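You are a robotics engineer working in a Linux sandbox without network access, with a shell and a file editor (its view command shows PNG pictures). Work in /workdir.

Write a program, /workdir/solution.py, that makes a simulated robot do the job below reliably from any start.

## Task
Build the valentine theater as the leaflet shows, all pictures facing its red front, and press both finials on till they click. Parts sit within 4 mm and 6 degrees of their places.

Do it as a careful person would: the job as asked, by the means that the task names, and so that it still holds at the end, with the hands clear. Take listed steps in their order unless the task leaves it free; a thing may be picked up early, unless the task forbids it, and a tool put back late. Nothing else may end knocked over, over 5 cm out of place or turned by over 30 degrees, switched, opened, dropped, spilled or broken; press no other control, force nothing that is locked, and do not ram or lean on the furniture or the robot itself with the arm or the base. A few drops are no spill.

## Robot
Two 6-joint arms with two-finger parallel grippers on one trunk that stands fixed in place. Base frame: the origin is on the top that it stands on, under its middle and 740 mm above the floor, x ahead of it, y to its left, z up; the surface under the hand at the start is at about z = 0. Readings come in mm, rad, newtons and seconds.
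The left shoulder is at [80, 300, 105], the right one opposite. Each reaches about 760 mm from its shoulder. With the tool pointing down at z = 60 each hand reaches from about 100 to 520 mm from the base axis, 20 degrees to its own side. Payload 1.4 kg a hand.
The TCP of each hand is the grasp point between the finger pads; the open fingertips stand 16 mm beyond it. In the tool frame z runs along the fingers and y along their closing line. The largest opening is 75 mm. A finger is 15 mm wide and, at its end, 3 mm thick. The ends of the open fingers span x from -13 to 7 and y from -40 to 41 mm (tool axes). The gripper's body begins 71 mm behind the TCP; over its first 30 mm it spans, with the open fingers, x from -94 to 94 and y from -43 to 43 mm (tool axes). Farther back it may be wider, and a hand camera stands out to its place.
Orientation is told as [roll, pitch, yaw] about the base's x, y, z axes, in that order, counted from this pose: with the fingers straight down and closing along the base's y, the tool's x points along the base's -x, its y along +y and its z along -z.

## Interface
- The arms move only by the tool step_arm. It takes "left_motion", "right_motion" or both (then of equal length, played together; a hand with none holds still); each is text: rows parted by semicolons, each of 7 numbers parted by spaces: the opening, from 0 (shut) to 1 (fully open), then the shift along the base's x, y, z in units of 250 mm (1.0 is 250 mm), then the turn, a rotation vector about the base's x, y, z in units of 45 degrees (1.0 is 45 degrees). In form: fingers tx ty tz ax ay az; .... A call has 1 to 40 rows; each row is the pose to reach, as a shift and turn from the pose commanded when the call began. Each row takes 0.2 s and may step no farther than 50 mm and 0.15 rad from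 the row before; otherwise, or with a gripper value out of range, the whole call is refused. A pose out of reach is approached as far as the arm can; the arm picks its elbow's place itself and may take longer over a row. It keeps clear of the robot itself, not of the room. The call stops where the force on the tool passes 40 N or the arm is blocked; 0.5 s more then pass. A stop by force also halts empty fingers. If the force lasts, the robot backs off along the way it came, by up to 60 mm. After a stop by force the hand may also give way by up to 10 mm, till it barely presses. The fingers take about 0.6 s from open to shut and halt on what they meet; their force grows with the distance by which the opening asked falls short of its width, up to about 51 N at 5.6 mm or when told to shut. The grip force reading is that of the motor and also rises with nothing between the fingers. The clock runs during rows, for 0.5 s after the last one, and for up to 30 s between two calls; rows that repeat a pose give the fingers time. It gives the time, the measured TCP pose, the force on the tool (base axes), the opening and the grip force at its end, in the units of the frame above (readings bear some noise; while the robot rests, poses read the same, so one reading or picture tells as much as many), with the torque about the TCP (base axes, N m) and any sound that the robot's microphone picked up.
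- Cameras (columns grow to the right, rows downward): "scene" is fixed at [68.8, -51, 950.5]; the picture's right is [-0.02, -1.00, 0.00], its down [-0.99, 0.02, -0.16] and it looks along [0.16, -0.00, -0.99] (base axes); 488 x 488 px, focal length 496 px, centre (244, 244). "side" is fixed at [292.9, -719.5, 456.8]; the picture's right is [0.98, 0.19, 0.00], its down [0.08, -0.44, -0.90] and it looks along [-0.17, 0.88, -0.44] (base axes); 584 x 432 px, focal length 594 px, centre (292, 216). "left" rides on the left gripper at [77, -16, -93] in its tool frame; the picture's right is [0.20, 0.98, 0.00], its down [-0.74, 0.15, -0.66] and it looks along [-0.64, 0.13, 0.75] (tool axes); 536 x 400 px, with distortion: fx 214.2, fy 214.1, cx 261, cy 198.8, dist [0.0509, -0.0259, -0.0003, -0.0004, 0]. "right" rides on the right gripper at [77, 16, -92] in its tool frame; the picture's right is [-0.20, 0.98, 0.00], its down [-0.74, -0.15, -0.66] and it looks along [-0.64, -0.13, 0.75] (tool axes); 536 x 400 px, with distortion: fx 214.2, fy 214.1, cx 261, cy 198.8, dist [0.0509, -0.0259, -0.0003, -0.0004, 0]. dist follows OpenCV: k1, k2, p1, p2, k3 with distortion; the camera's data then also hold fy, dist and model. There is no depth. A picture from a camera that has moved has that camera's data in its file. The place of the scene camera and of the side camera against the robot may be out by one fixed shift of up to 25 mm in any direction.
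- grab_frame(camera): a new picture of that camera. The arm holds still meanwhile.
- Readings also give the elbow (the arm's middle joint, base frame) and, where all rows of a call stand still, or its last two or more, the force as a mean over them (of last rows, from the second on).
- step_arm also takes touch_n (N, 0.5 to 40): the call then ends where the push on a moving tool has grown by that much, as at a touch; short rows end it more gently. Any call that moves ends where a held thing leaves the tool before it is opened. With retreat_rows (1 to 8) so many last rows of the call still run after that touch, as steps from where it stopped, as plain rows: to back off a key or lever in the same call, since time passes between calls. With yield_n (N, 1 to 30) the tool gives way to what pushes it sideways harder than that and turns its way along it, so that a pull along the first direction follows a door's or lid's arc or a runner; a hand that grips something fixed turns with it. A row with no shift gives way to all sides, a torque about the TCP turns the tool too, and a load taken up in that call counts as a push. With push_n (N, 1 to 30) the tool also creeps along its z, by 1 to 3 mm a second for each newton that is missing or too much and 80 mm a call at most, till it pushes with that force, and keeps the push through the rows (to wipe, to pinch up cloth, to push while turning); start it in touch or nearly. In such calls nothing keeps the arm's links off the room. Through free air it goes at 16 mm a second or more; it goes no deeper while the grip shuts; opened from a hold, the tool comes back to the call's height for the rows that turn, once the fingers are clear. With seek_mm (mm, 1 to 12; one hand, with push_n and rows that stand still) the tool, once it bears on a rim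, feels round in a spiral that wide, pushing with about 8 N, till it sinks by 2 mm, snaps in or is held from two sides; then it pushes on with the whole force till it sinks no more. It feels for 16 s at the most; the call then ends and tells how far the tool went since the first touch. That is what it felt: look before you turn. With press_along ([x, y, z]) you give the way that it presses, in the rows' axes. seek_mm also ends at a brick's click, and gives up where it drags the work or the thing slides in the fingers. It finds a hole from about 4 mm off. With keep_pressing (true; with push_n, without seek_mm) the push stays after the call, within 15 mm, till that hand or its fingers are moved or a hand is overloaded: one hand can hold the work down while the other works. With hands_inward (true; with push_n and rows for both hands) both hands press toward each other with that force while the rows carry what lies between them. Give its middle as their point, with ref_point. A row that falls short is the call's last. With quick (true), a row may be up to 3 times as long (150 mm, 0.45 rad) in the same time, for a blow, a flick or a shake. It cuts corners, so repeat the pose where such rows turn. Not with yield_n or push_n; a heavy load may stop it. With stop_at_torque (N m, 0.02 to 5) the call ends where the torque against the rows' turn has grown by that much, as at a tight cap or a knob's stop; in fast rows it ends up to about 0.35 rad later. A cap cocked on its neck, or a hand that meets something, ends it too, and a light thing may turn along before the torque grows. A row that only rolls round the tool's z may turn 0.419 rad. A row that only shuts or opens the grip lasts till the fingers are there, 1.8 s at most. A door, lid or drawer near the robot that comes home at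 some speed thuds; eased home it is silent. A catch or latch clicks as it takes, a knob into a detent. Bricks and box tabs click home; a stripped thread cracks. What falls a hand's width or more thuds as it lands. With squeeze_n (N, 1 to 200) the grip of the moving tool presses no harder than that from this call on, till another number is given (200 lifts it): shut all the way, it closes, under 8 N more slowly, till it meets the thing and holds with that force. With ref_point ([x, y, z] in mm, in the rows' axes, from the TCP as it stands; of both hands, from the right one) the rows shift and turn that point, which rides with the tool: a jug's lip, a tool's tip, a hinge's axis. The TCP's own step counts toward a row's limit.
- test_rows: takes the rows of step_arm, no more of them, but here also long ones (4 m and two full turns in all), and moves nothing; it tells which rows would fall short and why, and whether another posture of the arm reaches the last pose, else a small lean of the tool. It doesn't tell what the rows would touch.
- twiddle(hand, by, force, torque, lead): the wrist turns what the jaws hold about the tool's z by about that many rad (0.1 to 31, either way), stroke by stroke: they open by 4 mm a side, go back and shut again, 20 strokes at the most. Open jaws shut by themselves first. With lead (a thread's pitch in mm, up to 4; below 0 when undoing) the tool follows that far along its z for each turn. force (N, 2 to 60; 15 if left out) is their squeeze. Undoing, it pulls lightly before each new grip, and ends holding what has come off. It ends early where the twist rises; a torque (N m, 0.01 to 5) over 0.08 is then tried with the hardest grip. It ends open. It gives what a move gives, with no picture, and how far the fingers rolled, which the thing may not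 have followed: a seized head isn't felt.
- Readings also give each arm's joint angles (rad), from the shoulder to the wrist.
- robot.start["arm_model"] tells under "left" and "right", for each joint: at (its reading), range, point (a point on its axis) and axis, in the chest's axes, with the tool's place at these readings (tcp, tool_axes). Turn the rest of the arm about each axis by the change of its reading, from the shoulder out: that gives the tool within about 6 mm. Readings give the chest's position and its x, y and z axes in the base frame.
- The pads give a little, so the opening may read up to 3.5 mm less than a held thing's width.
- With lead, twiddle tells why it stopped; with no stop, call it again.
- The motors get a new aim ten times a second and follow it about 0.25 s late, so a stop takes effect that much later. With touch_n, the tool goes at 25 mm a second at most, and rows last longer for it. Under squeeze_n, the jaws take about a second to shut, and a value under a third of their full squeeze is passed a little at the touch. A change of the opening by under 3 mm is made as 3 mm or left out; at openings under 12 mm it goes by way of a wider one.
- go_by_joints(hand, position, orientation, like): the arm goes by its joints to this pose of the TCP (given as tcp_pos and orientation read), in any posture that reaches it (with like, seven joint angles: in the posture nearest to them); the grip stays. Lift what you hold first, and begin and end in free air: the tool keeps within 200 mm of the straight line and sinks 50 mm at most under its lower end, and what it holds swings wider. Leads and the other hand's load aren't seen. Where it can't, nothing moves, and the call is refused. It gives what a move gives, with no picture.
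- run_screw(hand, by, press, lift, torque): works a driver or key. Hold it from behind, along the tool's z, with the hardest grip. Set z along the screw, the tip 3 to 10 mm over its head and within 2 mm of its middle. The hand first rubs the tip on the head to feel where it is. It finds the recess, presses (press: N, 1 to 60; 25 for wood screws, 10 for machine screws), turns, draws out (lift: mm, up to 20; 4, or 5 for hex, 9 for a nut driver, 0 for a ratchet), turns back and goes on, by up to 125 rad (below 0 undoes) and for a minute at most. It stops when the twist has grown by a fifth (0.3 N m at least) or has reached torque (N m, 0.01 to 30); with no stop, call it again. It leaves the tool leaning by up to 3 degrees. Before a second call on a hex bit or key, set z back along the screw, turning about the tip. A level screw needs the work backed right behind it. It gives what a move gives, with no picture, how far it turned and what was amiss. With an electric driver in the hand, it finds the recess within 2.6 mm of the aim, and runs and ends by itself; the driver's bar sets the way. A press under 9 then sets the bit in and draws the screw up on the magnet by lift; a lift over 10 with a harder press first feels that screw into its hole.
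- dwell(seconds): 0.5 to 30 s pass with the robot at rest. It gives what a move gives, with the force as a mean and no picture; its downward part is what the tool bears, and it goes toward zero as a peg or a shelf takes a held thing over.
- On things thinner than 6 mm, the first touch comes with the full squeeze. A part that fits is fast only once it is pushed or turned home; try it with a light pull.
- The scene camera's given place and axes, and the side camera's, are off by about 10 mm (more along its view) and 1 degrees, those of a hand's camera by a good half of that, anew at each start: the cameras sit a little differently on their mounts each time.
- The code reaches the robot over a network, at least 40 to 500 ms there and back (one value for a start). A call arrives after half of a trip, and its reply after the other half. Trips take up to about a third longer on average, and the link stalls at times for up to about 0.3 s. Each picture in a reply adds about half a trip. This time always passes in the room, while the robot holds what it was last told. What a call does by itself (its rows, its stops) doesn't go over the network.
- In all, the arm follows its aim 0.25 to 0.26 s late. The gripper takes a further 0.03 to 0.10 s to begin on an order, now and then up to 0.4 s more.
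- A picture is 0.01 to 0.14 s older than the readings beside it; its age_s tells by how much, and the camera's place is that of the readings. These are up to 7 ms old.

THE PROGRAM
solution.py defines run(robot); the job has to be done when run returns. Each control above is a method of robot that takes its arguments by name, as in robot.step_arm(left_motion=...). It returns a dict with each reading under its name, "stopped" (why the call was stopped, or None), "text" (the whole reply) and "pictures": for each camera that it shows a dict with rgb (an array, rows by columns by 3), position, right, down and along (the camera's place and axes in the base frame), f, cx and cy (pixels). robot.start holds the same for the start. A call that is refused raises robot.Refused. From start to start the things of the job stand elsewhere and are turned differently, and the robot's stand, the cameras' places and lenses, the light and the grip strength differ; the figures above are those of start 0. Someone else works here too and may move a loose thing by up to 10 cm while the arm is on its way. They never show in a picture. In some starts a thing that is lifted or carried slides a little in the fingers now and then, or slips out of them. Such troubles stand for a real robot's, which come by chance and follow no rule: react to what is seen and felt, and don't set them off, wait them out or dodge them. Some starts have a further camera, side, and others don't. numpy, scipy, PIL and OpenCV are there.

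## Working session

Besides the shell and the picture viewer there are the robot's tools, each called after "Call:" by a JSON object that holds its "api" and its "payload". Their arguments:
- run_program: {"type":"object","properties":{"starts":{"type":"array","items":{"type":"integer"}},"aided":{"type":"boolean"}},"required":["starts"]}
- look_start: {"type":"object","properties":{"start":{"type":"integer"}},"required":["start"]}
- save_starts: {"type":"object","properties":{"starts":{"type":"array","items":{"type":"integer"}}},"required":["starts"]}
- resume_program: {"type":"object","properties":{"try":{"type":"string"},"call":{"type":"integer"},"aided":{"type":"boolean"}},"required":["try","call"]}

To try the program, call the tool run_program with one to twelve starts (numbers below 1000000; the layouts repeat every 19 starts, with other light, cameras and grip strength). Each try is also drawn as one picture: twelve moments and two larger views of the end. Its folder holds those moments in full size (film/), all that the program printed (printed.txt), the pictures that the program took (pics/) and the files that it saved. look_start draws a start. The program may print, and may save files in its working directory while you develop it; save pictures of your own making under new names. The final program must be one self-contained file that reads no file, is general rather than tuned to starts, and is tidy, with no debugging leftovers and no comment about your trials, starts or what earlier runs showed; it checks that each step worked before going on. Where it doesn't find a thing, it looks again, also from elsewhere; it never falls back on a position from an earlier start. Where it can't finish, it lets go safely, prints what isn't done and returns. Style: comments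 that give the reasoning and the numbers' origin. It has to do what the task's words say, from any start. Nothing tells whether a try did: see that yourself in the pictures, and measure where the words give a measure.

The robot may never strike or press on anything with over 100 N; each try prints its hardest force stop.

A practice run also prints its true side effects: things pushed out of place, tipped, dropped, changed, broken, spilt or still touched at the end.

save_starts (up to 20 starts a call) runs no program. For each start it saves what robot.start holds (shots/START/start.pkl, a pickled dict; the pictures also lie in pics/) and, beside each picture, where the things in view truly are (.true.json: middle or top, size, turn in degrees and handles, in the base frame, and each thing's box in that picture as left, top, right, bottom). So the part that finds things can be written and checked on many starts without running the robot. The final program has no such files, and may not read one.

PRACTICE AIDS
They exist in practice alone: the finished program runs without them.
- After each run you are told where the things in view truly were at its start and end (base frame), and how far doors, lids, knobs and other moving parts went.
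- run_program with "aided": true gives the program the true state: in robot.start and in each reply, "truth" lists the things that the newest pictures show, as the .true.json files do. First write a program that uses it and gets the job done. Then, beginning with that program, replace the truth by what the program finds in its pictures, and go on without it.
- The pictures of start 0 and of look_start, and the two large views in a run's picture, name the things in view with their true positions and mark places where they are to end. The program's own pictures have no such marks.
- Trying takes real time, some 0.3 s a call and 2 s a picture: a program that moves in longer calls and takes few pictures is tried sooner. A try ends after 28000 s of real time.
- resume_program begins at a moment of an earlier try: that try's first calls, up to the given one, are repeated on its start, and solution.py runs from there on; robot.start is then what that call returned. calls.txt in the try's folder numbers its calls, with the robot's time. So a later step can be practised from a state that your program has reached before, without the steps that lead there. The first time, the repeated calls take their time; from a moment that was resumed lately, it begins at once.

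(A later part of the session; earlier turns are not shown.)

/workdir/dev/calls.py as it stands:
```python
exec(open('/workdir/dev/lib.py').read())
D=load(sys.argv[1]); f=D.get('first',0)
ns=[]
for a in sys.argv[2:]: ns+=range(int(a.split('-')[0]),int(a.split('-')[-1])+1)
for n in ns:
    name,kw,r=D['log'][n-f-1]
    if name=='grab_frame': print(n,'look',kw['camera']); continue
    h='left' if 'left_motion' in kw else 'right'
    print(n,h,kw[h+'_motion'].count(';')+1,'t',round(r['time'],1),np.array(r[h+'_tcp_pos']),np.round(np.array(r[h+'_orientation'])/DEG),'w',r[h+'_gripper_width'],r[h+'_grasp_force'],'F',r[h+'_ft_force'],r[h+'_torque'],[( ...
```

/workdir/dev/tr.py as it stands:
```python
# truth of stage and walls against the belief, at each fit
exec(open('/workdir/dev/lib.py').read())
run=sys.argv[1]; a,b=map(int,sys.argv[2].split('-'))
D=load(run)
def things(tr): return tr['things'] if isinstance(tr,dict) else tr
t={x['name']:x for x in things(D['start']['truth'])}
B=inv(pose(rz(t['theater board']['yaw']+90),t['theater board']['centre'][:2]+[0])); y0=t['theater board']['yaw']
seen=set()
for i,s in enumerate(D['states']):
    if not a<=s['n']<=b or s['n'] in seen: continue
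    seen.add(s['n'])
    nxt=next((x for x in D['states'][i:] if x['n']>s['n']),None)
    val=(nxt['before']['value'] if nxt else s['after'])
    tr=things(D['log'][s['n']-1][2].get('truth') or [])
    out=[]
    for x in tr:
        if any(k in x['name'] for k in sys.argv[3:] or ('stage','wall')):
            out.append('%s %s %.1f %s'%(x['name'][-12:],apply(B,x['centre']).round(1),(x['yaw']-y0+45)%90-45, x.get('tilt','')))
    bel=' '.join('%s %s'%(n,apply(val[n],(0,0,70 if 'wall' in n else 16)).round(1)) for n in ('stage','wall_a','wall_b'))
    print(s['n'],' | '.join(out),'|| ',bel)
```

Call:
{"api": "run_program", "payload": {"starts": [127,132,134,136,137,138,139,140,141,142,143,144], "aided": true}}

```text
start 127: the program ran to its end; ended at 1215 s after 723 calls; force stops 0; side effects: none; picture: runs/032_start127/film.png
truly, at the start (base frame, mm): grooved side wall middle [367.0, 140.0, 76.0], turned -90.0 degrees; grooved side wall middle [367.0, 220.0, 76.0], turned -90.0 degrees; red scenery card middle [343.0, -205.0, 60.0], turned -90.0 degrees; pink scenery card middle [267.0, -205.0, 60.0], turned -90.0 degrees; green scenery card middle [419.0, -205.0, 60.0], turned -90.0 degrees; yellow scenery card middle [305.0, -205.0, 60.0], turned -90.0 degrees; blue scenery card middle [384.0, -205.0, 60.0], turned -90.0 degrees; theater roof middle [207.0, 190.0, 17.0], turned -90.0 degrees; gold heart crest middle [195.0, -272.0, 35.0], turned -90.0 degrees; cat actor figure middle [195.0, -198.0, 43.0], turned -90.0 degrees; gold finial middle [220.0, -135.0, 23.0], turned -90.0 degrees; gold finial middle [168.0, -135.0, 23.0], turned -90.0 degrees; tea towel middle [293.0, 427.0, 22.0], its own corners [[429.0, 441.0, 1.0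], [309.0, 489.0, 1.0], [166.0, 343.0, 1.0], [273.0, 480.0, 30.0]], 20% lying open; theater stage middle [293.0, -10.0, 16.0], turned -90.0 degrees; theater board middle [295.0, -10.0, 10.0], turned -90.0 degrees; theater leaflet middle [560.0, -10.0, 133.0], turned -90.0 degrees
truly, at the end (base frame, mm): grooved side wall middle [305.0, -74.0, 82.0], turned 90.0 degrees; grooved side wall middle [305.0, 54.0, 82.0], turned -90.0 degrees; red scenery card middle [261.0, -10.0, 80.0], turned -90.0 degrees; pink scenery card middle [283.0, -10.0, 80.0], turned -90.0 degrees; green scenery card middle [305.0, -10.0, 80.0], turned -90.0 degrees; yellow scenery card middle [327.0, -11.0, 80.0], turned -90.0 degrees; blue scenery card middle [349.0, -11.0, 80.0], turned -90.0 degrees; theater roof middle [305.0, -10.0, 146.0], turned -90.0 degrees; gold heart crest middle [305.0, -11.0, 169.0], turned -89.0 degrees; cat actor figure middle [225.0, -41.0, 49.0], turned -90.0 degrees; gold finial middle [305.0, 56.0, 157.0], turned -72.0 degrees; gold finial middle [305.0, -76.0, 157.0], turned -77.0 degrees; tea towel middle [293.0, 427.0, 22.0], its own corners [[429.0, 441.0, 1.0], [309.0, 489.0, 1.0], [166.0, 343.0, 1.0], [273.0, 480.0, 30.0]], 20% lying open
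The theater is built.

start 132: the program ran to its end; ended at 441 s after 181 calls; force stops 0; side effects: none; picture: runs/032_start132/film.png
truly, at the start (base frame, mm): grooved side wall middle [367.0, 140.0, 76.0], turned -90.0 degrees; grooved side wall middle [367.0, 220.0, 76.0], turned -90.0 degrees; red scenery card middle [343.0, -205.0, 60.0], turned -90.0 degrees; pink scenery card middle [267.0, -205.0, 60.0], turned -90.0 degrees; green scenery card middle [419.0, -205.0, 60.0], turned -90.0 degrees; yellow scenery card middle [305.0, -205.0, 60.0], turned -90.0 degrees; blue scenery card middle [384.0, -205.0, 60.0], turned -90.0 degrees; theater roof middle [207.0, 190.0, 17.0], turned -90.0 degrees; gold heart crest middle [195.0, -272.0, 35.0], turned -90.0 degrees; cat actor figure middle [195.0, -198.0, 43.0], turned -90.0 degrees; gold finial middle [220.0, -135.0, 23.0], turned -90.0 degrees; gold finial middle [168.0, -135.0, 23.0], turned -90.0 degrees; tea towel middle [293.0, 427.0, 22.0], its own corners [[429.0, 441.0, 1.0], [309.0, 489.0, 1.0], [166.0, 343.0, 1.0], [273.0, 480.0, 30.0]], 20% lying open; theater stage middle [293.0, -10.0, 16.0], turned -90.0 degrees; theater board middle [295.0, -10.0, 10.0], turned -90.0 degrees; theater leaflet middle [560.0, -10.0, 133.0], turned -90.0 degrees
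truly, at the end (base frame, mm): grooved side wall middle [371.0, 182.0, 54.0], turned -90.0 degrees; grooved side wall middle [367.0, 237.0, 75.0], turned -90.0 degrees; red scenery card middle [343.0, -205.0, 60.0], turned -90.0 degrees; pink scenery card middle [267.0, -205.0, 60.0], turned -90.0 degrees; green scenery card middle [419.0, -205.0, 60.0], turned -90.0 degrees; yellow scenery card middle [305.0, -205.0, 60.0], turned -90.0 degrees; blue scenery card middle [384.0, -205.0, 60.0], turned -90.0 degrees; theater roof middle [207.0, 190.0, 17.0], turned -90.0 degrees; gold heart crest middle [195.0, -272.0, 35.0], turned -90.0 degrees; cat actor figure middle [195.0, -198.0, 43.0], turned -90.0 degrees; gold finial middle [220.0, -135.0, 23.0], turned -90.0 degrees; gold finial middle [168.0, -135.0, 23.0], turned -90.0 degrees; tea towel middle [293.0, 427.0, 22.0], its own corners [[429.0, 441.0, 1.0], [309.0, 489.0, 1.0], [166.0, 343.0, 1.0], [273.0, 480.0, 30.0]], 20% lying open
[46] STOP left hand out of reach, approached as far as the arm can row 9 (row 9: joint 4 at its end (1 is at the shoulder); short by 3.0 mm and 0.035 rad)
Setback: the left hand was stopped: out of reach.
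[47] STOP left hand out of reach, approached as far as the arm can row 2 (row 2: joint 4 at its end (1 is at the shoulder); short by 6.0 mm and 0.0 rad)
Setback: the left hand was stopped: out of reach.
Setback: as the wall_a is held, its place is out of reach.
[50] STOP left hand out of reach, approached as far as the arm can row 1 (row 1: joint 4 at its end (1 is at the shoulder); short by 6.0 mm and 0.0 rad)
Setback: the left hand was stopped: out of reach.
Setback: the fingers closed to 0 mm on the wall_a.
Setback: the fingers closed to 0 mm on the wall_a.
Setback: the fingers closed to 0 mm on the wall_a.
Setback: the fingers closed to 0 mm on the wall_a.
Setback: the fingers closed to 0 mm on the wall_a.
Setback: the fingers closed to 0 mm on the wall_a.
Setback: the fingers closed to 0 mm on the wall_a.
Not in place: wall_a, wall_b, blue, yellow, green, pink, curtain, roof, finial_a, finial_b, cat, heart

start 134: the program ran to its end; ended at 1556 s after 782 calls; force stops 0; side effects: none; picture: runs/032_start134/film.png
truly, at the start (base frame, mm): grooved side wall middle [417.0, 190.0, 76.0], turned -90.0 degrees; grooved side wall middle [417.0, 270.0, 76.0], turned -90.0 degrees; red scenery card middle [393.0, -155.0, 60.0], turned -90.0 degrees; pink scenery card middle [317.0, -155.0, 60.0], turned -90.0 degrees; green scenery card middle [470.0, -155.0, 60.0], turned -90.0 degrees; yellow scenery card middle [355.0, -155.0, 60.0], turned -90.0 degrees; blue scenery card middle [434.0, -155.0, 60.0], turned -90.0 degrees; theater roof middle [235.0, 289.0, 17.0], turned -24.0 degrees; gold heart crest middle [245.0, -222.0, 35.0], turned -90.0 degrees; cat actor figure middle [245.0, -148.0, 43.0], turned -90.0 degrees; gold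 finial middle [288.0, -99.0, 16.0], turned -139.0 degrees; gold finial middle [218.0, -85.0, 23.0], turned -90.0 degrees; tea towel middle [343.0, 477.0, 22.0], its own corners [[479.0, 491.0, 1.0], [359.0, 539.0, 1.0], [216.0, 393.0, 1.0], [323.0, 530.0, 30.0]], 20% lying open; theater stage middle [343.0, 40.0, 16.0], turned -90.0 degrees; theater board middle [345.0, 40.0, 10.0], turned -90.0 degrees; theater leaflet middle [611.0, 31.0, 133.0], turned -90.0 degrees
truly, at the end (base frame, mm): grooved side wall middle [356.0, -24.0, 82.0], turned 90.0 degrees; grooved side wall middle [356.0, 104.0, 82.0], turned -90.0 degrees; red scenery card middle [312.0, 40.0, 80.0], turned -90.0 degrees; pink scenery card middle [334.0, 40.0, 80.0], turned -90.0 degrees; green scenery card middle [356.0, 40.0, 80.0], turned -90.0 degrees; yellow scenery card middle [378.0, 40.0, 80.0], turned -90.0 degrees; blue scenery card middle [400.0, 40.0, 80.0], turned -90.0 degrees; theater roof middle [356.0, 40.0, 146.0], turned -90.0 degrees; gold heart crest middle [356.0, 40.0, 169.0], turned -90.0 degrees; cat actor figure middle [276.0, 9.0, 49.0], turned -90.0 degrees; gold finial middle [356.0, 106.0, 157.0], turned 176.0 degrees; gold finial middle [356.0, -26.0, 157.0], turned -167.0 degrees; tea towel middle [343.0, 477.0, 22.0], its own corners [[479.0, 491.0, 1.0], [359.0, 539.0, 1.0], [216.0, 393.0, 1.0], [323.0, 530.0, 30.0]], 20% lying open
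The theater is built.

start 136: the program ran to its end; ended at 1483 s after 732 calls; force stops 0; side effects: none; picture: runs/032_start136/film.png
truly, at the start (base frame, mm): grooved side wall middle [367.0, 190.0, 76.0], turned -90.0 degrees; grooved side wall middle [367.0, 270.0, 76.0], turned -90.0 degrees; red scenery card middle [343.0, -155.0, 60.0], turned -90.0 degrees; pink scenery card middle [267.0, -155.0, 60.0], turned -90.0 degrees; green scenery card middle [419.0, -155.0, 60.0], turned -90.0 degrees; yellow scenery card middle [305.0, -155.0, 60.0], turned -90.0 degrees; blue scenery card middle [384.0, -155.0, 60.0], turned -90.0 degrees; theater roof middle [207.0, 240.0, 17.0], turned -90.0 degrees; gold heart crest middle [195.0, -222.0, 35.0], turned -90.0 degrees; cat actor figure middle [195.0, -148.0, 43.0], turned -90.0 degrees; gold finial middle [220.0, -85.0, 23.0], turned -90.0 degrees; gold finial middle [168.0, -85.0, 23.0], turned -90.0 degrees; tea towel middle [293.0, 477.0, 22.0], its own corners [[429.0, 491.0, 1.0], [309.0, 539.0, 1.0], [166.0, 393.0, 1.0], [273.0, 530.0, 30.0]], 20% lying open; theater stage middle [293.0, 40.0, 16.0], turned -90.0 degrees; theater board middle [295.0, 40.0, 10.0], turned -90.0 degrees; theater leaflet middle [565.0, 29.0, 133.0], turned -91.0 degrees
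truly, at the end (base frame, mm): grooved side wall middle [305.0, -23.0, 82.0], turned 90.0 degrees; grooved side wall middle [305.0, 104.0, 82.0], turned -90.0 degrees; red scenery card middle [261.0, 40.0, 80.0], turned -90.0 degrees; pink scenery card middle [283.0, 40.0, 80.0], turned -90.0 degrees; green scenery card middle [305.0, 40.0, 80.0], turned -90.0 degrees; yellow scenery card middle [327.0, 40.0, 80.0], turned -90.0 degrees; blue scenery card middle [349.0, 40.0, 80.0], turned -90.0 degrees; theater roof middle [305.0, 40.0, 146.0], turned -90.0 degrees; gold heart crest middle [305.0, 39.0, 169.0], turned -90.0 degrees; cat actor figure middle [225.0, 9.0, 49.0], turned -90.0 degrees; gold finial middle [305.0, 106.0, 157.0], turned -97.0 degrees; gold finial middle [305.0, -26.0, 157.0], turned -73.0 degrees; tea towel middle [293.0, 477.0, 22.0], its own corners [[429.0, 491.0, 1.0], [309.0, 539.0, 1.0], [166.0, 393.0, 1.0], [273.0, 530.0, 30.0]], 20% lying open
The theater is built.

start 137: the program ran to its end; ended at 1177 s after 735 calls; force stops 0; side effects: none; picture: runs/032_start137/film.png
truly, at the start (base frame, mm): grooved side wall middle [417.0, 240.0, 76.0], turned -90.0 degrees; grooved side wall middle [417.0, 320.0, 76.0], turned -90.0 degrees; red scenery card middle [393.0, -105.0, 60.0], turned -90.0 degrees; pink scenery card middle [317.0, -105.0, 60.0], turned -90.0 degrees; green scenery card middle [470.0, -105.0, 60.0], turned -90.0 degrees; yellow scenery card middle [355.0, -105.0, 60.0], turned -90.0 degrees; blue scenery card middle [434.0, -105.0, 60.0], turned -90.0 degrees; theater roof middle [209.0, 326.0, 17.0], turned -82.0 degrees; gold heart crest middle [245.0, -172.0, 35.0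], turned -90.0 degrees; cat actor figure middle [245.0, -98.0, 43.0], turned -90.0 degrees; gold finial middle [257.0, -59.0, 16.0], turned -98.0 degrees; gold finial middle [218.0, -35.0, 23.0], turned -90.0 degrees; theater stage middle [343.0, 90.0, 16.0], turned -90.0 degrees; theater board middle [345.0, 90.0, 10.0], turned -90.0 degrees; tea towel middle [343.0, 527.0, 22.0], its own corners [[479.0, 541.0, 1.0], [359.0, 589.0, 1.0], [216.0, 443.0, 1.0], [323.0, 580.0, 30.0]], 20% lying open; theater leaflet middle [610.0, 90.0, 133.0], turned -90.0 degrees
truly, at the end (base frame, mm): grooved side wall middle [355.0, 26.0, 82.0], turned 90.0 degrees; grooved side wall middle [355.0, 154.0, 82.0], turned -90.0 degrees; red scenery card middle [312.0, 91.0, 80.0], turned -90.0 degrees; pink scenery card middle [334.0, 91.0, 80.0], turned -90.0 degrees; green scenery card middle [356.0, 91.0, 80.0], turned -90.0 degrees; yellow scenery card middle [378.0, 91.0, 80.0], turned -90.0 degrees; blue scenery card middle [400.0, 91.0, 80.0], turned -90.0 degrees; theater roof middle [355.0, 90.0, 146.0], turned -90.0 degrees; gold heart crest middle [356.0, 90.0, 169.0], turned -90.0 degrees; cat actor figure middle [275.0, 59.0, 49.0], turned -90.0 degrees; gold finial middle [355.0, 157.0, 157.0], turned -149.0 degrees; gold finial middle [355.0, 24.0, 157.0], turned -99.0 degrees; tea towel middle [343.0, 527.0, 22.0], its own corners [[479.0, 541.0, 1.0], [359.0, 589.0, 1.0], [216.0, 443.0, 1.0], [323.0, 580.0, 30.0]], 20% lying open
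The theater is built.

start 138: the program ran to its end; ended at 1137 s after 707 calls; force stops 0; side effects: none; picture: runs/032_start138/film.png
truly, at the start (base frame, mm): grooved side wall middle [417.0, 290.0, 76.0], turned -90.0 degrees; grooved side wall middle [417.0, 370.0, 76.0], turned -90.0 degrees; red scenery card middle [393.0, -55.0, 60.0], turned -90.0 degrees; pink scenery card middle [317.0, -55.0, 60.0], turned -90.0 degrees; green scenery card middle [469.0, -55.0, 60.0], turned -90.0 degrees; yellow scenery card middle [355.0, -55.0, 60.0], turned -90.0 degrees; blue scenery card middle [434.0, -55.0, 60.0], turned -90.0 degrees; theater roof middle [257.0, 340.0, 17.0], turned -90.0 degrees; gold heart crest middle [245.0, -122.0, 35.0], turned -90.0 degrees; cat actor figure middle [245.0, -48.0, 43.0], turned -90.0 degrees; gold finial middle [270.0, 15.0, 23.0], turned -90.0 degrees; gold finial middle [218.0, 15.0, 23.0], turned -90.0 degrees; theater stage middle [343.0, 140.0, 16.0], turned -90.0 degrees; theater board middle [345.0, 140.0, 10.0], turned -90.0 degrees; theater leaflet middle [615.0, 128.0, 133.0], turned -90.0 degrees; tea towel middle [343.0, 577.0, 22.0], its own corners [[479.0, 591.0, 1.0], [359.0, 639.0, 1.0], [216.0, 493.0, 1.0], [323.0, 630.0, 30.0]], 20% lying open
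truly, at the end (base frame, mm): grooved side wall middle [356.0, 76.0, 82.0], turned 90.0 degrees; grooved side wall middle [355.0, 204.0, 82.0], turned -90.0 degrees; red scenery card middle [312.0, 141.0, 80.0], turned -90.0 degrees; pink scenery card middle [333.0, 141.0, 80.0], turned -90.0 degrees; green scenery card middle [355.0, 141.0, 80.0], turned -90.0 degrees; yellow scenery card middle [377.0, 141.0, 80.0], turned -90.0 degrees; blue scenery card middle [399.0, 141.0, 80.0], turned -90.0 degrees; theater roof middle [355.0, 140.0, 146.0], turned -90.0 degrees; gold heart crest middle [355.0, 140.0, 169.0], turned -90.0 degrees; cat actor figure middle [275.0, 109.0, 49.0], turned -90.0 degrees; gold finial middle [355.0, 207.0, 157.0], turned -41.0 degrees; gold finial middle [356.0, 74.0, 157.0], turned -92.0 degrees; tea towel middle [343.0, 577.0, 22.0], its own corners [[479.0, 591.0, 1.0], [359.0, 639.0, 1.0], [216.0, 493.0, 1.0], [323.0, 630.0, 30.0]], 20% lying open; theater stage middle [343.0, 140.0, 16.0], turned -90.0 degrees
The theater is built.

start 139: the program ran to its end; ended at 1333 s after 774 calls; force stops 0; side effects: none; picture: runs/032_start139/film.png
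truly, at the start (base frame, mm): grooved side wall middle [367.0, 90.0, 76.0], turned -90.0 degrees; grooved side wall middle [367.0, 170.0, 76.0], turned -90.0 degrees; red scenery card middle [343.0, -255.0, 60.0], turned -90.0 degrees; pink scenery card middle [267.0, -255.0, 60.0], turned -90.0 degrees; green scenery card middle [419.0, -255.0, 60.0], turned -90.0 degrees; yellow scenery card middle [305.0, -255.0, 60.0], turned -90.0 degrees; blue scenery card middle [384.0, -255.0, 60.0], turned -90.0 degrees; theater roof middle [207.0, 140.0, 17.0], turned -90.0 degrees; gold heart crest middle [195.0, -322.0, 35.0], turned -90.0 degrees; cat actor figure middle [195.0, -248.0, 43.0], turned -90.0 degrees; gold finial middle [208.0, -170.0, 16.0], turned -124.0 degrees; gold finial middle [168.0, -185.0, 23.0], turned -90.0 degrees; tea towel middle [293.0, 377.0, 22.0], its own corners [[429.0, 391.0, 1.0], [309.0, 439.0, 1.0], [166.0, 293.0, 1.0], [273.0, 430.0, 30.0]], 20% lying open; theater stage middle [293.0, -60.0, 16.0], turned -90.0 degrees; theater board middle [295.0, -60.0, 10.0], turned -90.0 degrees; theater leaflet middle [564.0, -56.0, 133.0], turned -91.0 degrees
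truly, at the end (base frame, mm): grooved side wall middle [305.0, -124.0, 82.0], turned 90.0 degrees; grooved side wall middle [306.0, 3.0, 82.0], turned -90.0 degrees; red scenery card middle [261.0, -61.0, 80.0], turned -90.0 degrees; pink scenery card middle [284.0, -61.0, 80.0], turned -90.0 degrees; green scenery card middle [306.0, -61.0, 80.0], turned -90.0 degrees; yellow scenery card middle [327.0, -61.0, 80.0], turned -90.0 degrees; blue scenery card middle [349.0, -61.0, 80.0], turned -90.0 degrees; theater roof middle [305.0, -60.0, 146.0], turned -90.0 degrees; gold heart crest middle [305.0, -61.0, 169.0], turned -90.0 degrees; cat actor figure middle [225.0, -91.0, 49.0], turned -91.0 degrees; gold finial middle [306.0, 6.0, 157.0], turned -161.0 degrees; gold finial middle [305.0, -126.0, 157.0], turned -49.0 degrees; tea towel middle [293.0, 377.0, 22.0], its own corners [[429.0, 391.0, 1.0], [309.0, 439.0, 1.0], [166.0, 293.0, 1.0], [273.0, 430.0, 30.0]], 20% lying open
The theater is built.

start 140: the program ran to its end; ended at 1264 s after 718 calls; force stops 0; side effects: none; picture: runs/032_start140/film.png
truly, at the start (base frame, mm): grooved side wall middle [417.0, 190.0, 76.0], turned -90.0 degrees; grooved side wall middle [417.0, 270.0, 76.0], turned -90.0 degrees; red scenery card middle [393.0, -155.0, 60.0], turned -90.0 degrees; pink scenery card middle [317.0, -155.0, 60.0], turned -90.0 degrees; green scenery card middle [470.0, -155.0, 60.0], turned -90.0 degrees; yellow scenery card middle [355.0, -155.0, 60.0], turned -90.0 degrees; blue scenery card middle [434.0, -155.0, 60.0], turned -90.0 degrees; theater roof middle [230.0, 277.0, 17.0], turned -18.0 degrees; gold heart crest middle [245.0, -222.0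, 35.0], turned -90.0 degrees; cat actor figure middle [245.0, -148.0, 43.0], turned -90.0 degrees; gold finial middle [278.0, -101.0, 16.0], turned -122.0 degrees; gold finial middle [218.0, -85.0, 23.0], turned -90.0 degrees; tea towel middle [343.0, 477.0, 22.0], its own corners [[479.0, 491.0, 1.0], [359.0, 539.0, 1.0], [216.0, 393.0, 1.0], [323.0, 530.0, 30.0]], 20% lying open; theater stage middle [343.0, 40.0, 16.0], turned -90.0 degrees; theater board middle [345.0, 40.0, 10.0], turned -90.0 degrees; theater leaflet middle [610.0, 40.0, 133.0], turned -90.0 degrees
truly, at the end (base frame, mm): grooved side wall middle [355.0, -24.0, 82.0], turned 90.0 degrees; grooved side wall middle [355.0, 104.0, 82.0], turned -90.0 degrees; red scenery card middle [312.0, 41.0, 80.0], turned -90.0 degrees; pink scenery card middle [334.0, 41.0, 80.0], turned -90.0 degrees; green scenery card middle [356.0, 41.0, 80.0], turned -90.0 degrees; yellow scenery card middle [378.0, 41.0, 80.0], turned -90.0 degrees; blue scenery card middle [400.0, 41.0, 80.0], turned -90.0 degrees; theater roof middle [356.0, 40.0, 146.0], turned -90.0 degrees; gold heart crest middle [356.0, 40.0, 169.0], turned -90.0 degrees; cat actor figure middle [275.0, 9.0, 49.0], turned -91.0 degrees; gold finial middle [355.0, 106.0, 157.0], turned 176.0 degrees; gold finial middle [355.0, -26.0, 157.0], turned -156.0 degrees; tea towel middle [343.0, 477.0, 22.0], its own corners [[479.0, 491.0, 1.0], [359.0, 539.0, 1.0], [216.0, 393.0, 1.0], [323.0, 530.0, 30.0]], 20% lying open
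The theater is built.

start 141: the program ran to its end; ended at 1334 s after 799 calls; force stops 0; side effects: none; picture: runs/032_start141/film.png
truly, at the start (base frame, mm): grooved side wall middle [417.0, 90.0, 76.0], turned -90.0 degrees; grooved side wall middle [417.0, 170.0, 76.0], turned -90.0 degrees; red scenery card middle [393.0, -255.0, 60.0], turned -90.0 degrees; pink scenery card middle [317.0, -255.0, 60.0], turned -90.0 degrees; green scenery card middle [469.0, -255.0, 60.0], turned -90.0 degrees; yellow scenery card middle [355.0, -255.0, 60.0], turned -90.0 degrees; blue scenery card middle [434.0, -255.0, 60.0], turned -90.0 degrees; theater roof middle [257.0, 140.0, 17.0], turned -90.0 degrees; gold heart crest middle [245.0, -322.0, 35.0], turned -90.0 degrees; cat actor figure middle [245.0, -248.0, 43.0], turned -90.0 degrees; gold finial middle [272.0, -202.0, 16.0], turned 134.0 degrees; gold finial middle [218.0, -185.0, 23.0], turned -90.0 degrees; tea towel middle [343.0, 377.0, 22.0], its own corners [[479.0, 391.0, 1.0], [359.0, 439.0, 1.0], [216.0, 293.0, 1.0], [323.0, 430.0, 30.0]], 20% lying open; theater stage middle [343.0, -60.0, 16.0], turned -90.0 degrees; theater board middle [345.0, -60.0, 10.0], turned -90.0 degrees; theater leaflet middle [610.0, -60.0, 133.0], turned -90.0 degrees
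truly, at the end (base frame, mm): grooved side wall middle [355.0, -124.0, 82.0], turned 90.0 degrees; grooved side wall middle [355.0, 4.0, 82.0], turned -90.0 degrees; red scenery card middle [312.0, -60.0, 80.0], turned -90.0 degrees; pink scenery card middle [334.0, -60.0, 80.0], turned -90.0 degrees; green scenery card middle [355.0, -60.0, 80.0], turned -90.0 degrees; yellow scenery card middle [377.0, -60.0, 80.0], turned -90.0 degrees; blue scenery card middle [399.0, -60.0, 80.0], turned -90.0 degrees; theater roof middle [355.0, -60.0, 146.0], turned -90.0 degrees; gold heart crest middle [355.0, -60.0, 169.0], turned -90.0 degrees; cat actor figure middle [275.0, -91.0, 49.0], turned -90.0 degrees; gold finial middle [355.0, 6.0, 157.0], turned -162.0 degrees; gold finial middle [355.0, -126.0, 157.0], turned -50.0 degrees; tea towel middle [343.0, 377.0, 22.0], its own corners [[479.0, 391.0, 1.0], [359.0, 439.0, 1.0], [216.0, 293.0, 1.0], [323.0, 430.0, 30.0]], 20% lying open
The theater is built.

start 142: the program ran to its end; ended at 1300 s after 822 calls; force stops 0; side effects: none; picture: runs/032_start142/film.png
truly, at the start (base frame, mm): grooved side wall middle [417.0, 190.0, 76.0], turned -90.0 degrees; grooved side wall middle [417.0, 270.0, 76.0], turned -90.0 degrees; red scenery card middle [393.0, -155.0, 60.0], turned -90.0 degrees; pink scenery card middle [317.0, -155.0, 60.0], turned -90.0 degrees; green scenery card middle [469.0, -155.0, 60.0], turned -90.0 degrees; yellow scenery card middle [355.0, -155.0, 60.0], turned -90.0 degrees; blue scenery card middle [434.0, -155.0, 60.0], turned -90.0 degrees; theater roof middle [257.0, 240.0, 17.0], turned -90.0 degrees; gold heart crest middle [245.0, -222.0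, 35.0], turned -90.0 degrees; cat actor figure middle [245.0, -148.0, 43.0], turned -90.0 degrees; gold finial middle [260.0, -105.0, 16.0], turned -62.0 degrees; gold finial middle [218.0, -85.0, 23.0], turned -90.0 degrees; tea towel middle [343.0, 477.0, 22.0], its own corners [[479.0, 491.0, 1.0], [359.0, 539.0, 1.0], [216.0, 393.0, 1.0], [323.0, 530.0, 30.0]], 20% lying open; theater stage middle [343.0, 40.0, 16.0], turned -90.0 degrees; theater board middle [345.0, 40.0, 10.0], turned -90.0 degrees; theater leaflet middle [614.0, 41.0, 133.0], turned -91.0 degrees
truly, at the end (base frame, mm): grooved side wall middle [355.0, -24.0, 82.0], turned 90.0 degrees; grooved side wall middle [356.0, 104.0, 82.0], turned -90.0 degrees; red scenery card middle [312.0, 39.0, 80.0], turned -90.0 degrees; pink scenery card middle [334.0, 39.0, 80.0], turned -90.0 degrees; green scenery card middle [356.0, 39.0, 80.0], turned -90.0 degrees; yellow scenery card middle [378.0, 39.0, 80.0], turned -90.0 degrees; blue scenery card middle [400.0, 39.0, 80.0], turned -90.0 degrees; theater roof middle [356.0, 40.0, 146.0], turned -90.0 degrees; gold heart crest middle [356.0, 40.0, 169.0], turned -90.0 degrees; cat actor figure middle [275.0, 9.0, 49.0], turned -90.0 degrees; gold finial middle [356.0, 107.0, 157.0], turned 162.0 degrees; gold finial middle [355.0, -26.0, 157.0], turned -175.0 degrees; tea towel middle [343.0, 477.0, 22.0], its own corners [[479.0, 491.0, 1.0], [359.0, 539.0, 1.0], [216.0, 393.0, 1.0], [323.0, 530.0, 30.0]], 20% lying open
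The theater is built.

start 143: the program ran to its end; ended at 1283 s after 750 calls; force stops 0; side effects: none; picture: runs/032_start143/film.png
truly, at the start (base frame, mm): grooved side wall middle [417.0, 190.0, 76.0], turned -90.0 degrees; grooved side wall middle [417.0, 270.0, 76.0], turned -90.0 degrees; red scenery card middle [393.0, -155.0, 60.0], turned -90.0 degrees; pink scenery card middle [317.0, -155.0, 60.0], turned -90.0 degrees; green scenery card middle [469.0, -155.0, 60.0], turned -90.0 degrees; yellow scenery card middle [355.0, -155.0, 60.0], turned -90.0 degrees; blue scenery card middle [434.0, -155.0, 60.0], turned -90.0 degrees; theater roof middle [257.0, 240.0, 17.0], turned -90.0 degrees; gold heart crest middle [245.0, -222.0, 35.0], turned -90.0 degrees; cat actor figure middle [245.0, -148.0, 43.0], turned -90.0 degrees; gold finial middle [259.0, -106.0, 16.0], turned -107.0 degrees; gold finial middle [218.0, -85.0, 23.0], turned -90.0 degrees; tea towel middle [343.0, 477.0, 22.0], its own corners [[479.0, 491.0, 1.0], [359.0, 539.0, 1.0], [216.0, 393.0, 1.0], [323.0, 530.0, 30.0]], 20% lying open; theater stage middle [343.0, 40.0, 16.0], turned -90.0 degrees; theater board middle [345.0, 40.0, 10.0], turned -90.0 degrees; theater leaflet middle [612.0, 39.0, 133.0], turned -90.0 degrees
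truly, at the end (base frame, mm): grooved side wall middle [355.0, -24.0, 82.0], turned 90.0 degrees; grooved side wall middle [355.0, 104.0, 82.0], turned -90.0 degrees; red scenery card middle [311.0, 40.0, 80.0], turned -90.0 degrees; pink scenery card middle [333.0, 40.0, 80.0], turned -90.0 degrees; green scenery card middle [355.0, 40.0, 80.0], turned -90.0 degrees; yellow scenery card middle [377.0, 40.0, 80.0], turned -90.0 degrees; blue scenery card middle [399.0, 40.0, 80.0], turned -90.0 degrees; theater roof middle [356.0, 40.0, 146.0], turned -90.0 degrees; gold heart crest middle [356.0, 40.0, 169.0], turned -90.0 degrees; cat actor figure middle [275.0, 9.0, 49.0], turned -90.0 degrees; gold finial middle [355.0, 107.0, 157.0], turned -149.0 degrees; gold finial middle [355.0, -26.0, 157.0], turned -158.0 degrees; tea towel middle [343.0, 477.0, 22.0], its own corners [[479.0, 491.0, 1.0], [359.0, 539.0, 1.0], [216.0, 393.0, 1.0], [323.0, 530.0, 30.0]], 20% lying open
The theater is built.

start 144: the program ran to its end; ended at 1160 s after 742 calls; force stops 0; side effects: none; picture: runs/032_start144/film.png
truly, at the start (base frame, mm): grooved side wall middle [417.0, 240.0, 76.0], turned -90.0 degrees; grooved side wall middle [417.0, 320.0, 76.0], turned -90.0 degrees; red scenery card middle [393.0, -105.0, 60.0], turned -90.0 degrees; pink scenery card middle [317.0, -105.0, 60.0], turned -90.0 degrees; green scenery card middle [469.0, -105.0, 60.0], turned -90.0 degrees; yellow scenery card middle [355.0, -105.0, 60.0], turned -90.0 degrees; blue scenery card middle [434.0, -105.0, 60.0], turned -90.0 degrees; theater roof middle [257.0, 290.0, 17.0], turned -90.0 degrees; gold heart crest middle [245.0, -172.0, 35.0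], turned -90.0 degrees; cat actor figure middle [245.0, -98.0, 43.0], turned -90.0 degrees; gold finial middle [270.0, -35.0, 23.0], turned -90.0 degrees; gold finial middle [218.0, -35.0, 23.0], turned -90.0 degrees; theater stage middle [343.0, 90.0, 16.0], turned -90.0 degrees; theater board middle [345.0, 90.0, 10.0], turned -90.0 degrees; tea towel middle [343.0, 527.0, 22.0], its own corners [[479.0, 541.0, 1.0], [359.0, 589.0, 1.0], [216.0, 443.0, 1.0], [323.0, 580.0, 30.0]], 20% lying open; theater leaflet middle [610.0, 90.0, 133.0], turned -90.0 degrees
truly, at the end (base frame, mm): grooved side wall middle [355.0, 26.0, 82.0], turned 90.0 degrees; grooved side wall middle [356.0, 154.0, 82.0], turned -90.0 degrees; red scenery card middle [312.0, 91.0, 80.0], turned -90.0 degrees; pink scenery card middle [334.0, 91.0, 80.0], turned -90.0 degrees; green scenery card middle [356.0, 91.0, 80.0], turned -90.0 degrees; yellow scenery card middle [378.0, 91.0, 80.0], turned -90.0 degrees; blue scenery card middle [400.0, 91.0, 80.0], turned -90.0 degrees; theater roof middle [355.0, 90.0, 146.0], turned -90.0 degrees; gold heart crest middle [356.0, 90.0, 169.0], turned -90.0 degrees; cat actor figure middle [275.0, 59.0, 49.0], turned -90.0 degrees; gold finial middle [356.0, 156.0, 157.0], turned -84.0 degrees; gold finial middle [355.0, 24.0, 157.0], turned -87.0 degrees; tea towel middle [343.0, 527.0, 22.0], its own corners [[479.0, 541.0, 1.0], [359.0, 589.0, 1.0], [216.0, 443.0, 1.0], [323.0, 580.0, 30.0]], 20% lying open
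The theater is built.
```

```bash
cd /workdir; export OMP_NUM_THREADS=1; sed -n 4,40p runs/032_start132/said.txt | cut -c1-190; python3 dev/calls.py 032_start132 38-56 | cut -c1-200; python3 dev/tr.py 032_start132 38-60 wall | cut -c1-130; grep -H trouble runs/032_start1[2-4][0134-9]/said.txt runs/032_start142/said.txt | cut -c1-150
```

```text
[31] mark wall_a
[31] PLAN wall_a left hd0 t30 at(0, 0, 84) 0 False (array([120.35,  -5.52]), -96) (3.38, 2)
[34] approach wall_a [  0.63 282.  ] [ 0.03 -0.08  0.06 -0.08 -0.04  0.09]
[36] approach wall_a [  0.64 295.  ] [ 0.09 -0.1   0.06 -0.03 -0.02  0.06]
[38] width 12.4 58.9 [0.8, -1.0, 0.1] [ 0.82 -0.64 -0.24 -0.09  0.29 -0.23]
[40] lifted 22 [  0.67 227.  ] [-1.02 -0.01 -0.15  0.14 -0.07  0.07] 12.4
[40] bring 2 0
[41] watch 40 (np.float64(0.36), array([-143.63,  -12.8 ,  191.72]))
[44] check [  0.16 365.  ] moved [ 2.1  16.54 -2.91 -8.76  2.16 -1.22] since taken [ 2.1  16.54 -2.91]
[44] mark wall_a over
[46] STOP left hand out of reach, approached as far as the arm can row 9 (row 9: joint 4 at its end (1 is at the shoulder); short by 3.0 mm and 0.035 rad)
[46] trouble the left hand was stopped: out of reach
[47] STOP left hand out of reach, approached as far as the arm can row 2 (row 2: joint 4 at its end (1 is at the shoulder); short by 6.0 mm and 0.0 rad)
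[47] trouble the left hand was stopped: out of reach
[49] lifted 6 [  0.3 189. ] [ 0.09  0.04 -0.17 -0.01  0.09  0.17] 5.8
[49] bring -0.0 0
[49] trouble as the wall_a is held, its place is out of reach
[50] STOP left hand out of reach, approached as far as the arm can row 1 (row 1: joint 4 at its end (1 is at the shoulder); short by 6.0 mm and 0.0 rad)
[50] trouble the left hand was stopped: out of reach
[52] lifted 6 [  0.29 178.  ] [ 0.19  0.01 -0.01  0.03  0.11  0.14] 5.8
[52] bring 2 0
[53] watch 40 (np.float64(0.32), array([121.45, -27.27,  84.87]))
[56] check [  0.12 289.  ] moved [-0.79 -0.15  0.32  0.06 -0.39  0.01] since taken [ 1.59 16.44 -2.77]
[56] mark wall_a over
[69] check [  0.13 348.  ] moved [-1.03 -0.24  0.4   0.07 -0.33 -0.06] since taken [ 0.56 16.2  -2.37]
[69] hover [ 0. -0.  0.] off [ 1.4   0.31 -0.69  0.06 -0.15  0.24]
[78] feel False [(12.5, 0.5, -1.7), (12.0, 1.2, 0.0), (9.7, 0.1, -1.1), (8.5, 0.1, -2.1), (8.1, 0.9, -0.3), (6.6, 0.6, 0.4)] max 0.4 [-1.49 -0.32  6.59  0.06  0.18 -0.24]
[85] feel True [(5.3, 0.7, -1.6), (5.3, 1.3, -1.2), (2.7, 0.2, -1.5), (1.5, 0.5, -0.1), (1.1, 1.6, -0.9), (-0.9, 1.1, 2.0), (-1.5, 2.0, 3.4)] max 3.4 [ 0.74 -2.6  -1.5  -0.29 -0.23 -0.07]
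[88] mark left
[90] left wall_a [  0.05 364.  ] [ 1.41  1.14  0.04 -0.15  0.15  0.51]
[93] mark wall_a
[93] PLAN wall_a left hd0 t30 at(0, 0, 84) 0 False (array([125.7 ,   3.39]), -86) (3.2, 2)
[96] approach wall_a [  0.08 278.  ] [ 0.14 -0.61  0.06 -0.02  0.01 -0.46]
[100] approach wall_a [  0.07 285.  ] [ 0.   -0.02 -0.08 -0.01 -0.04 -0.24]
[103] width 0.0 45.5 [0.0, -0.2, -0.1] [ 0.21 -0.63  0.41  0.1   0.08 -0.09]
[104] trouble the fingers closed to 0 mm on the wall_a
[107] mark wall_a
38 left 3 t 118.5 [365.5 139.2  97.3] [ -1. -30.  -0.] w 12.4 58.9 F [0.8, -1.0, 0.1] [0.03, -0.08, -0.03] [] 
39 left 6 t 120.4 [364.8 138.4 128.5] [ -1. -30.  -0.] w 12.4 58.9 F [-0.6, 1.0, -1.6] [-0.03, -0.05, -0.06] [] 
40 look left
41 left 28 t 130.2 [421.6 -24.3 147.1] [  3. -34. -98.] w 5.8 59.3 F [1.2, -2.5, 4.4] [0.01, -0.04, -0.02] [] 
42 right 28 t 139.0 [274.4   5.4 160.9] [ -7. -38.  28.] w 75.0 0.0 F [-1.0, 0.8, 0.4] [-0.01, -0.02, 0.03] [] 
43 look left
44 look right
45 left 4 t 149.8 [421.2 -24.4 159. ] [  2. -34. -98.] w 5.8 58.6 F [-1.9, 0.8, -1.1] [-0.06, -0.02, -0.01] [] 
46 left 9 t 152.5 [414.1 -11.6 153.2] [ -5. -34. -98.] w 5.8 59.0 F [-2.8, 2.0, -2.7] [-0.09, -0.02, 0.0] [('left hand out of reach, approached as far as the arm can', 'row 9 (row 9: joint 4 at its en
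47 left 2 t 153.7 [413.8 -12.1 156.7] [ -5. -34. -98.] w 5.8 59.0 F [-1.5, -0.2, -1.1] [-0.05, 0.01, 0.05] [('left hand out of reach, approached as far as the arm can', 'row 2 (row 2: joint 4 at its e
48 left 1 t 154.6 [411.3 -10.5 160.3] [ -5. -34. -98.] w 5.8 59.1 F [1.9, -2.3, 0.1] [-0.05, 0.02, -0.03] [] 
49 look left
50 left 1 t 158.1 [411.2 -10.3 159.8] [ -5. -34. -98.] w 5.8 59.4 F [0.3, -0.9, 0.2] [-0.05, 0.01, -0.01] [('left hand out of reach, approached as far as the arm can', 'row 1 (row 1: joint 4 at its en
51 left 1 t 159.1 [410.7 -11.  165. ] [ -5. -35. -98.] w 5.8 58.4 F [2.6, -1.9, -0.2] [-0.07, 0.04, -0.03] [] 
52 look left
53 left 28 t 168.6 [366.1 145.1 206.2] [ -9. -33.  -1.] w 5.8 59.0 F [-0.3, 0.6, -0.7] [0.0, -0.03, -0.03] [] 
54 right 25 t 176.6 [420.1  82.6  86.2] [  3. -54.  94.] w 75.0 0.0 F [0.6, -0.3, -0.1] [0.0, 0.02, 0.02] [] 
55 look left
56 look right
40 ed side wall [ 72. 150. 107.] 0.0 0 | ed side wall [ 72. 230.  76.] 0.0 0 ||  stage [ 0.1  0.1 16.1] wall_a [35.8 -2.7 62.8] wa
44 ed side wall [129.  27.  97.] -7.0 53 | ed side wall [ 72. 230.  76.] 0.0 0 ||  stage [ 0.1  0.2 16. ] wall_a [35.6  5.5 61.9] 
49 ed side wall [117.  42. 109.] -10.0 53 | ed side wall [ 72. 230.  76.] 0.0 0 ||  stage [ 0.1  0.2 16. ] wall_a [35.6  5.4 61.8]
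52 ed side wall [116.  42. 114.] -10.0 53 | ed side wall [ 72. 230.  76.] 0.0 0 ||  stage [ 0.1  0.2 16. ] wall_a [35.7  5.4 61.8]
56 ed side wall [ 31. 152. 154.] -4.0 50 | ed side wall [ 72. 230.  76.] 0.0 0 ||  stage [ 0.1  0.2 16. ] wall_a [35.3  5.3 61.9] 
```

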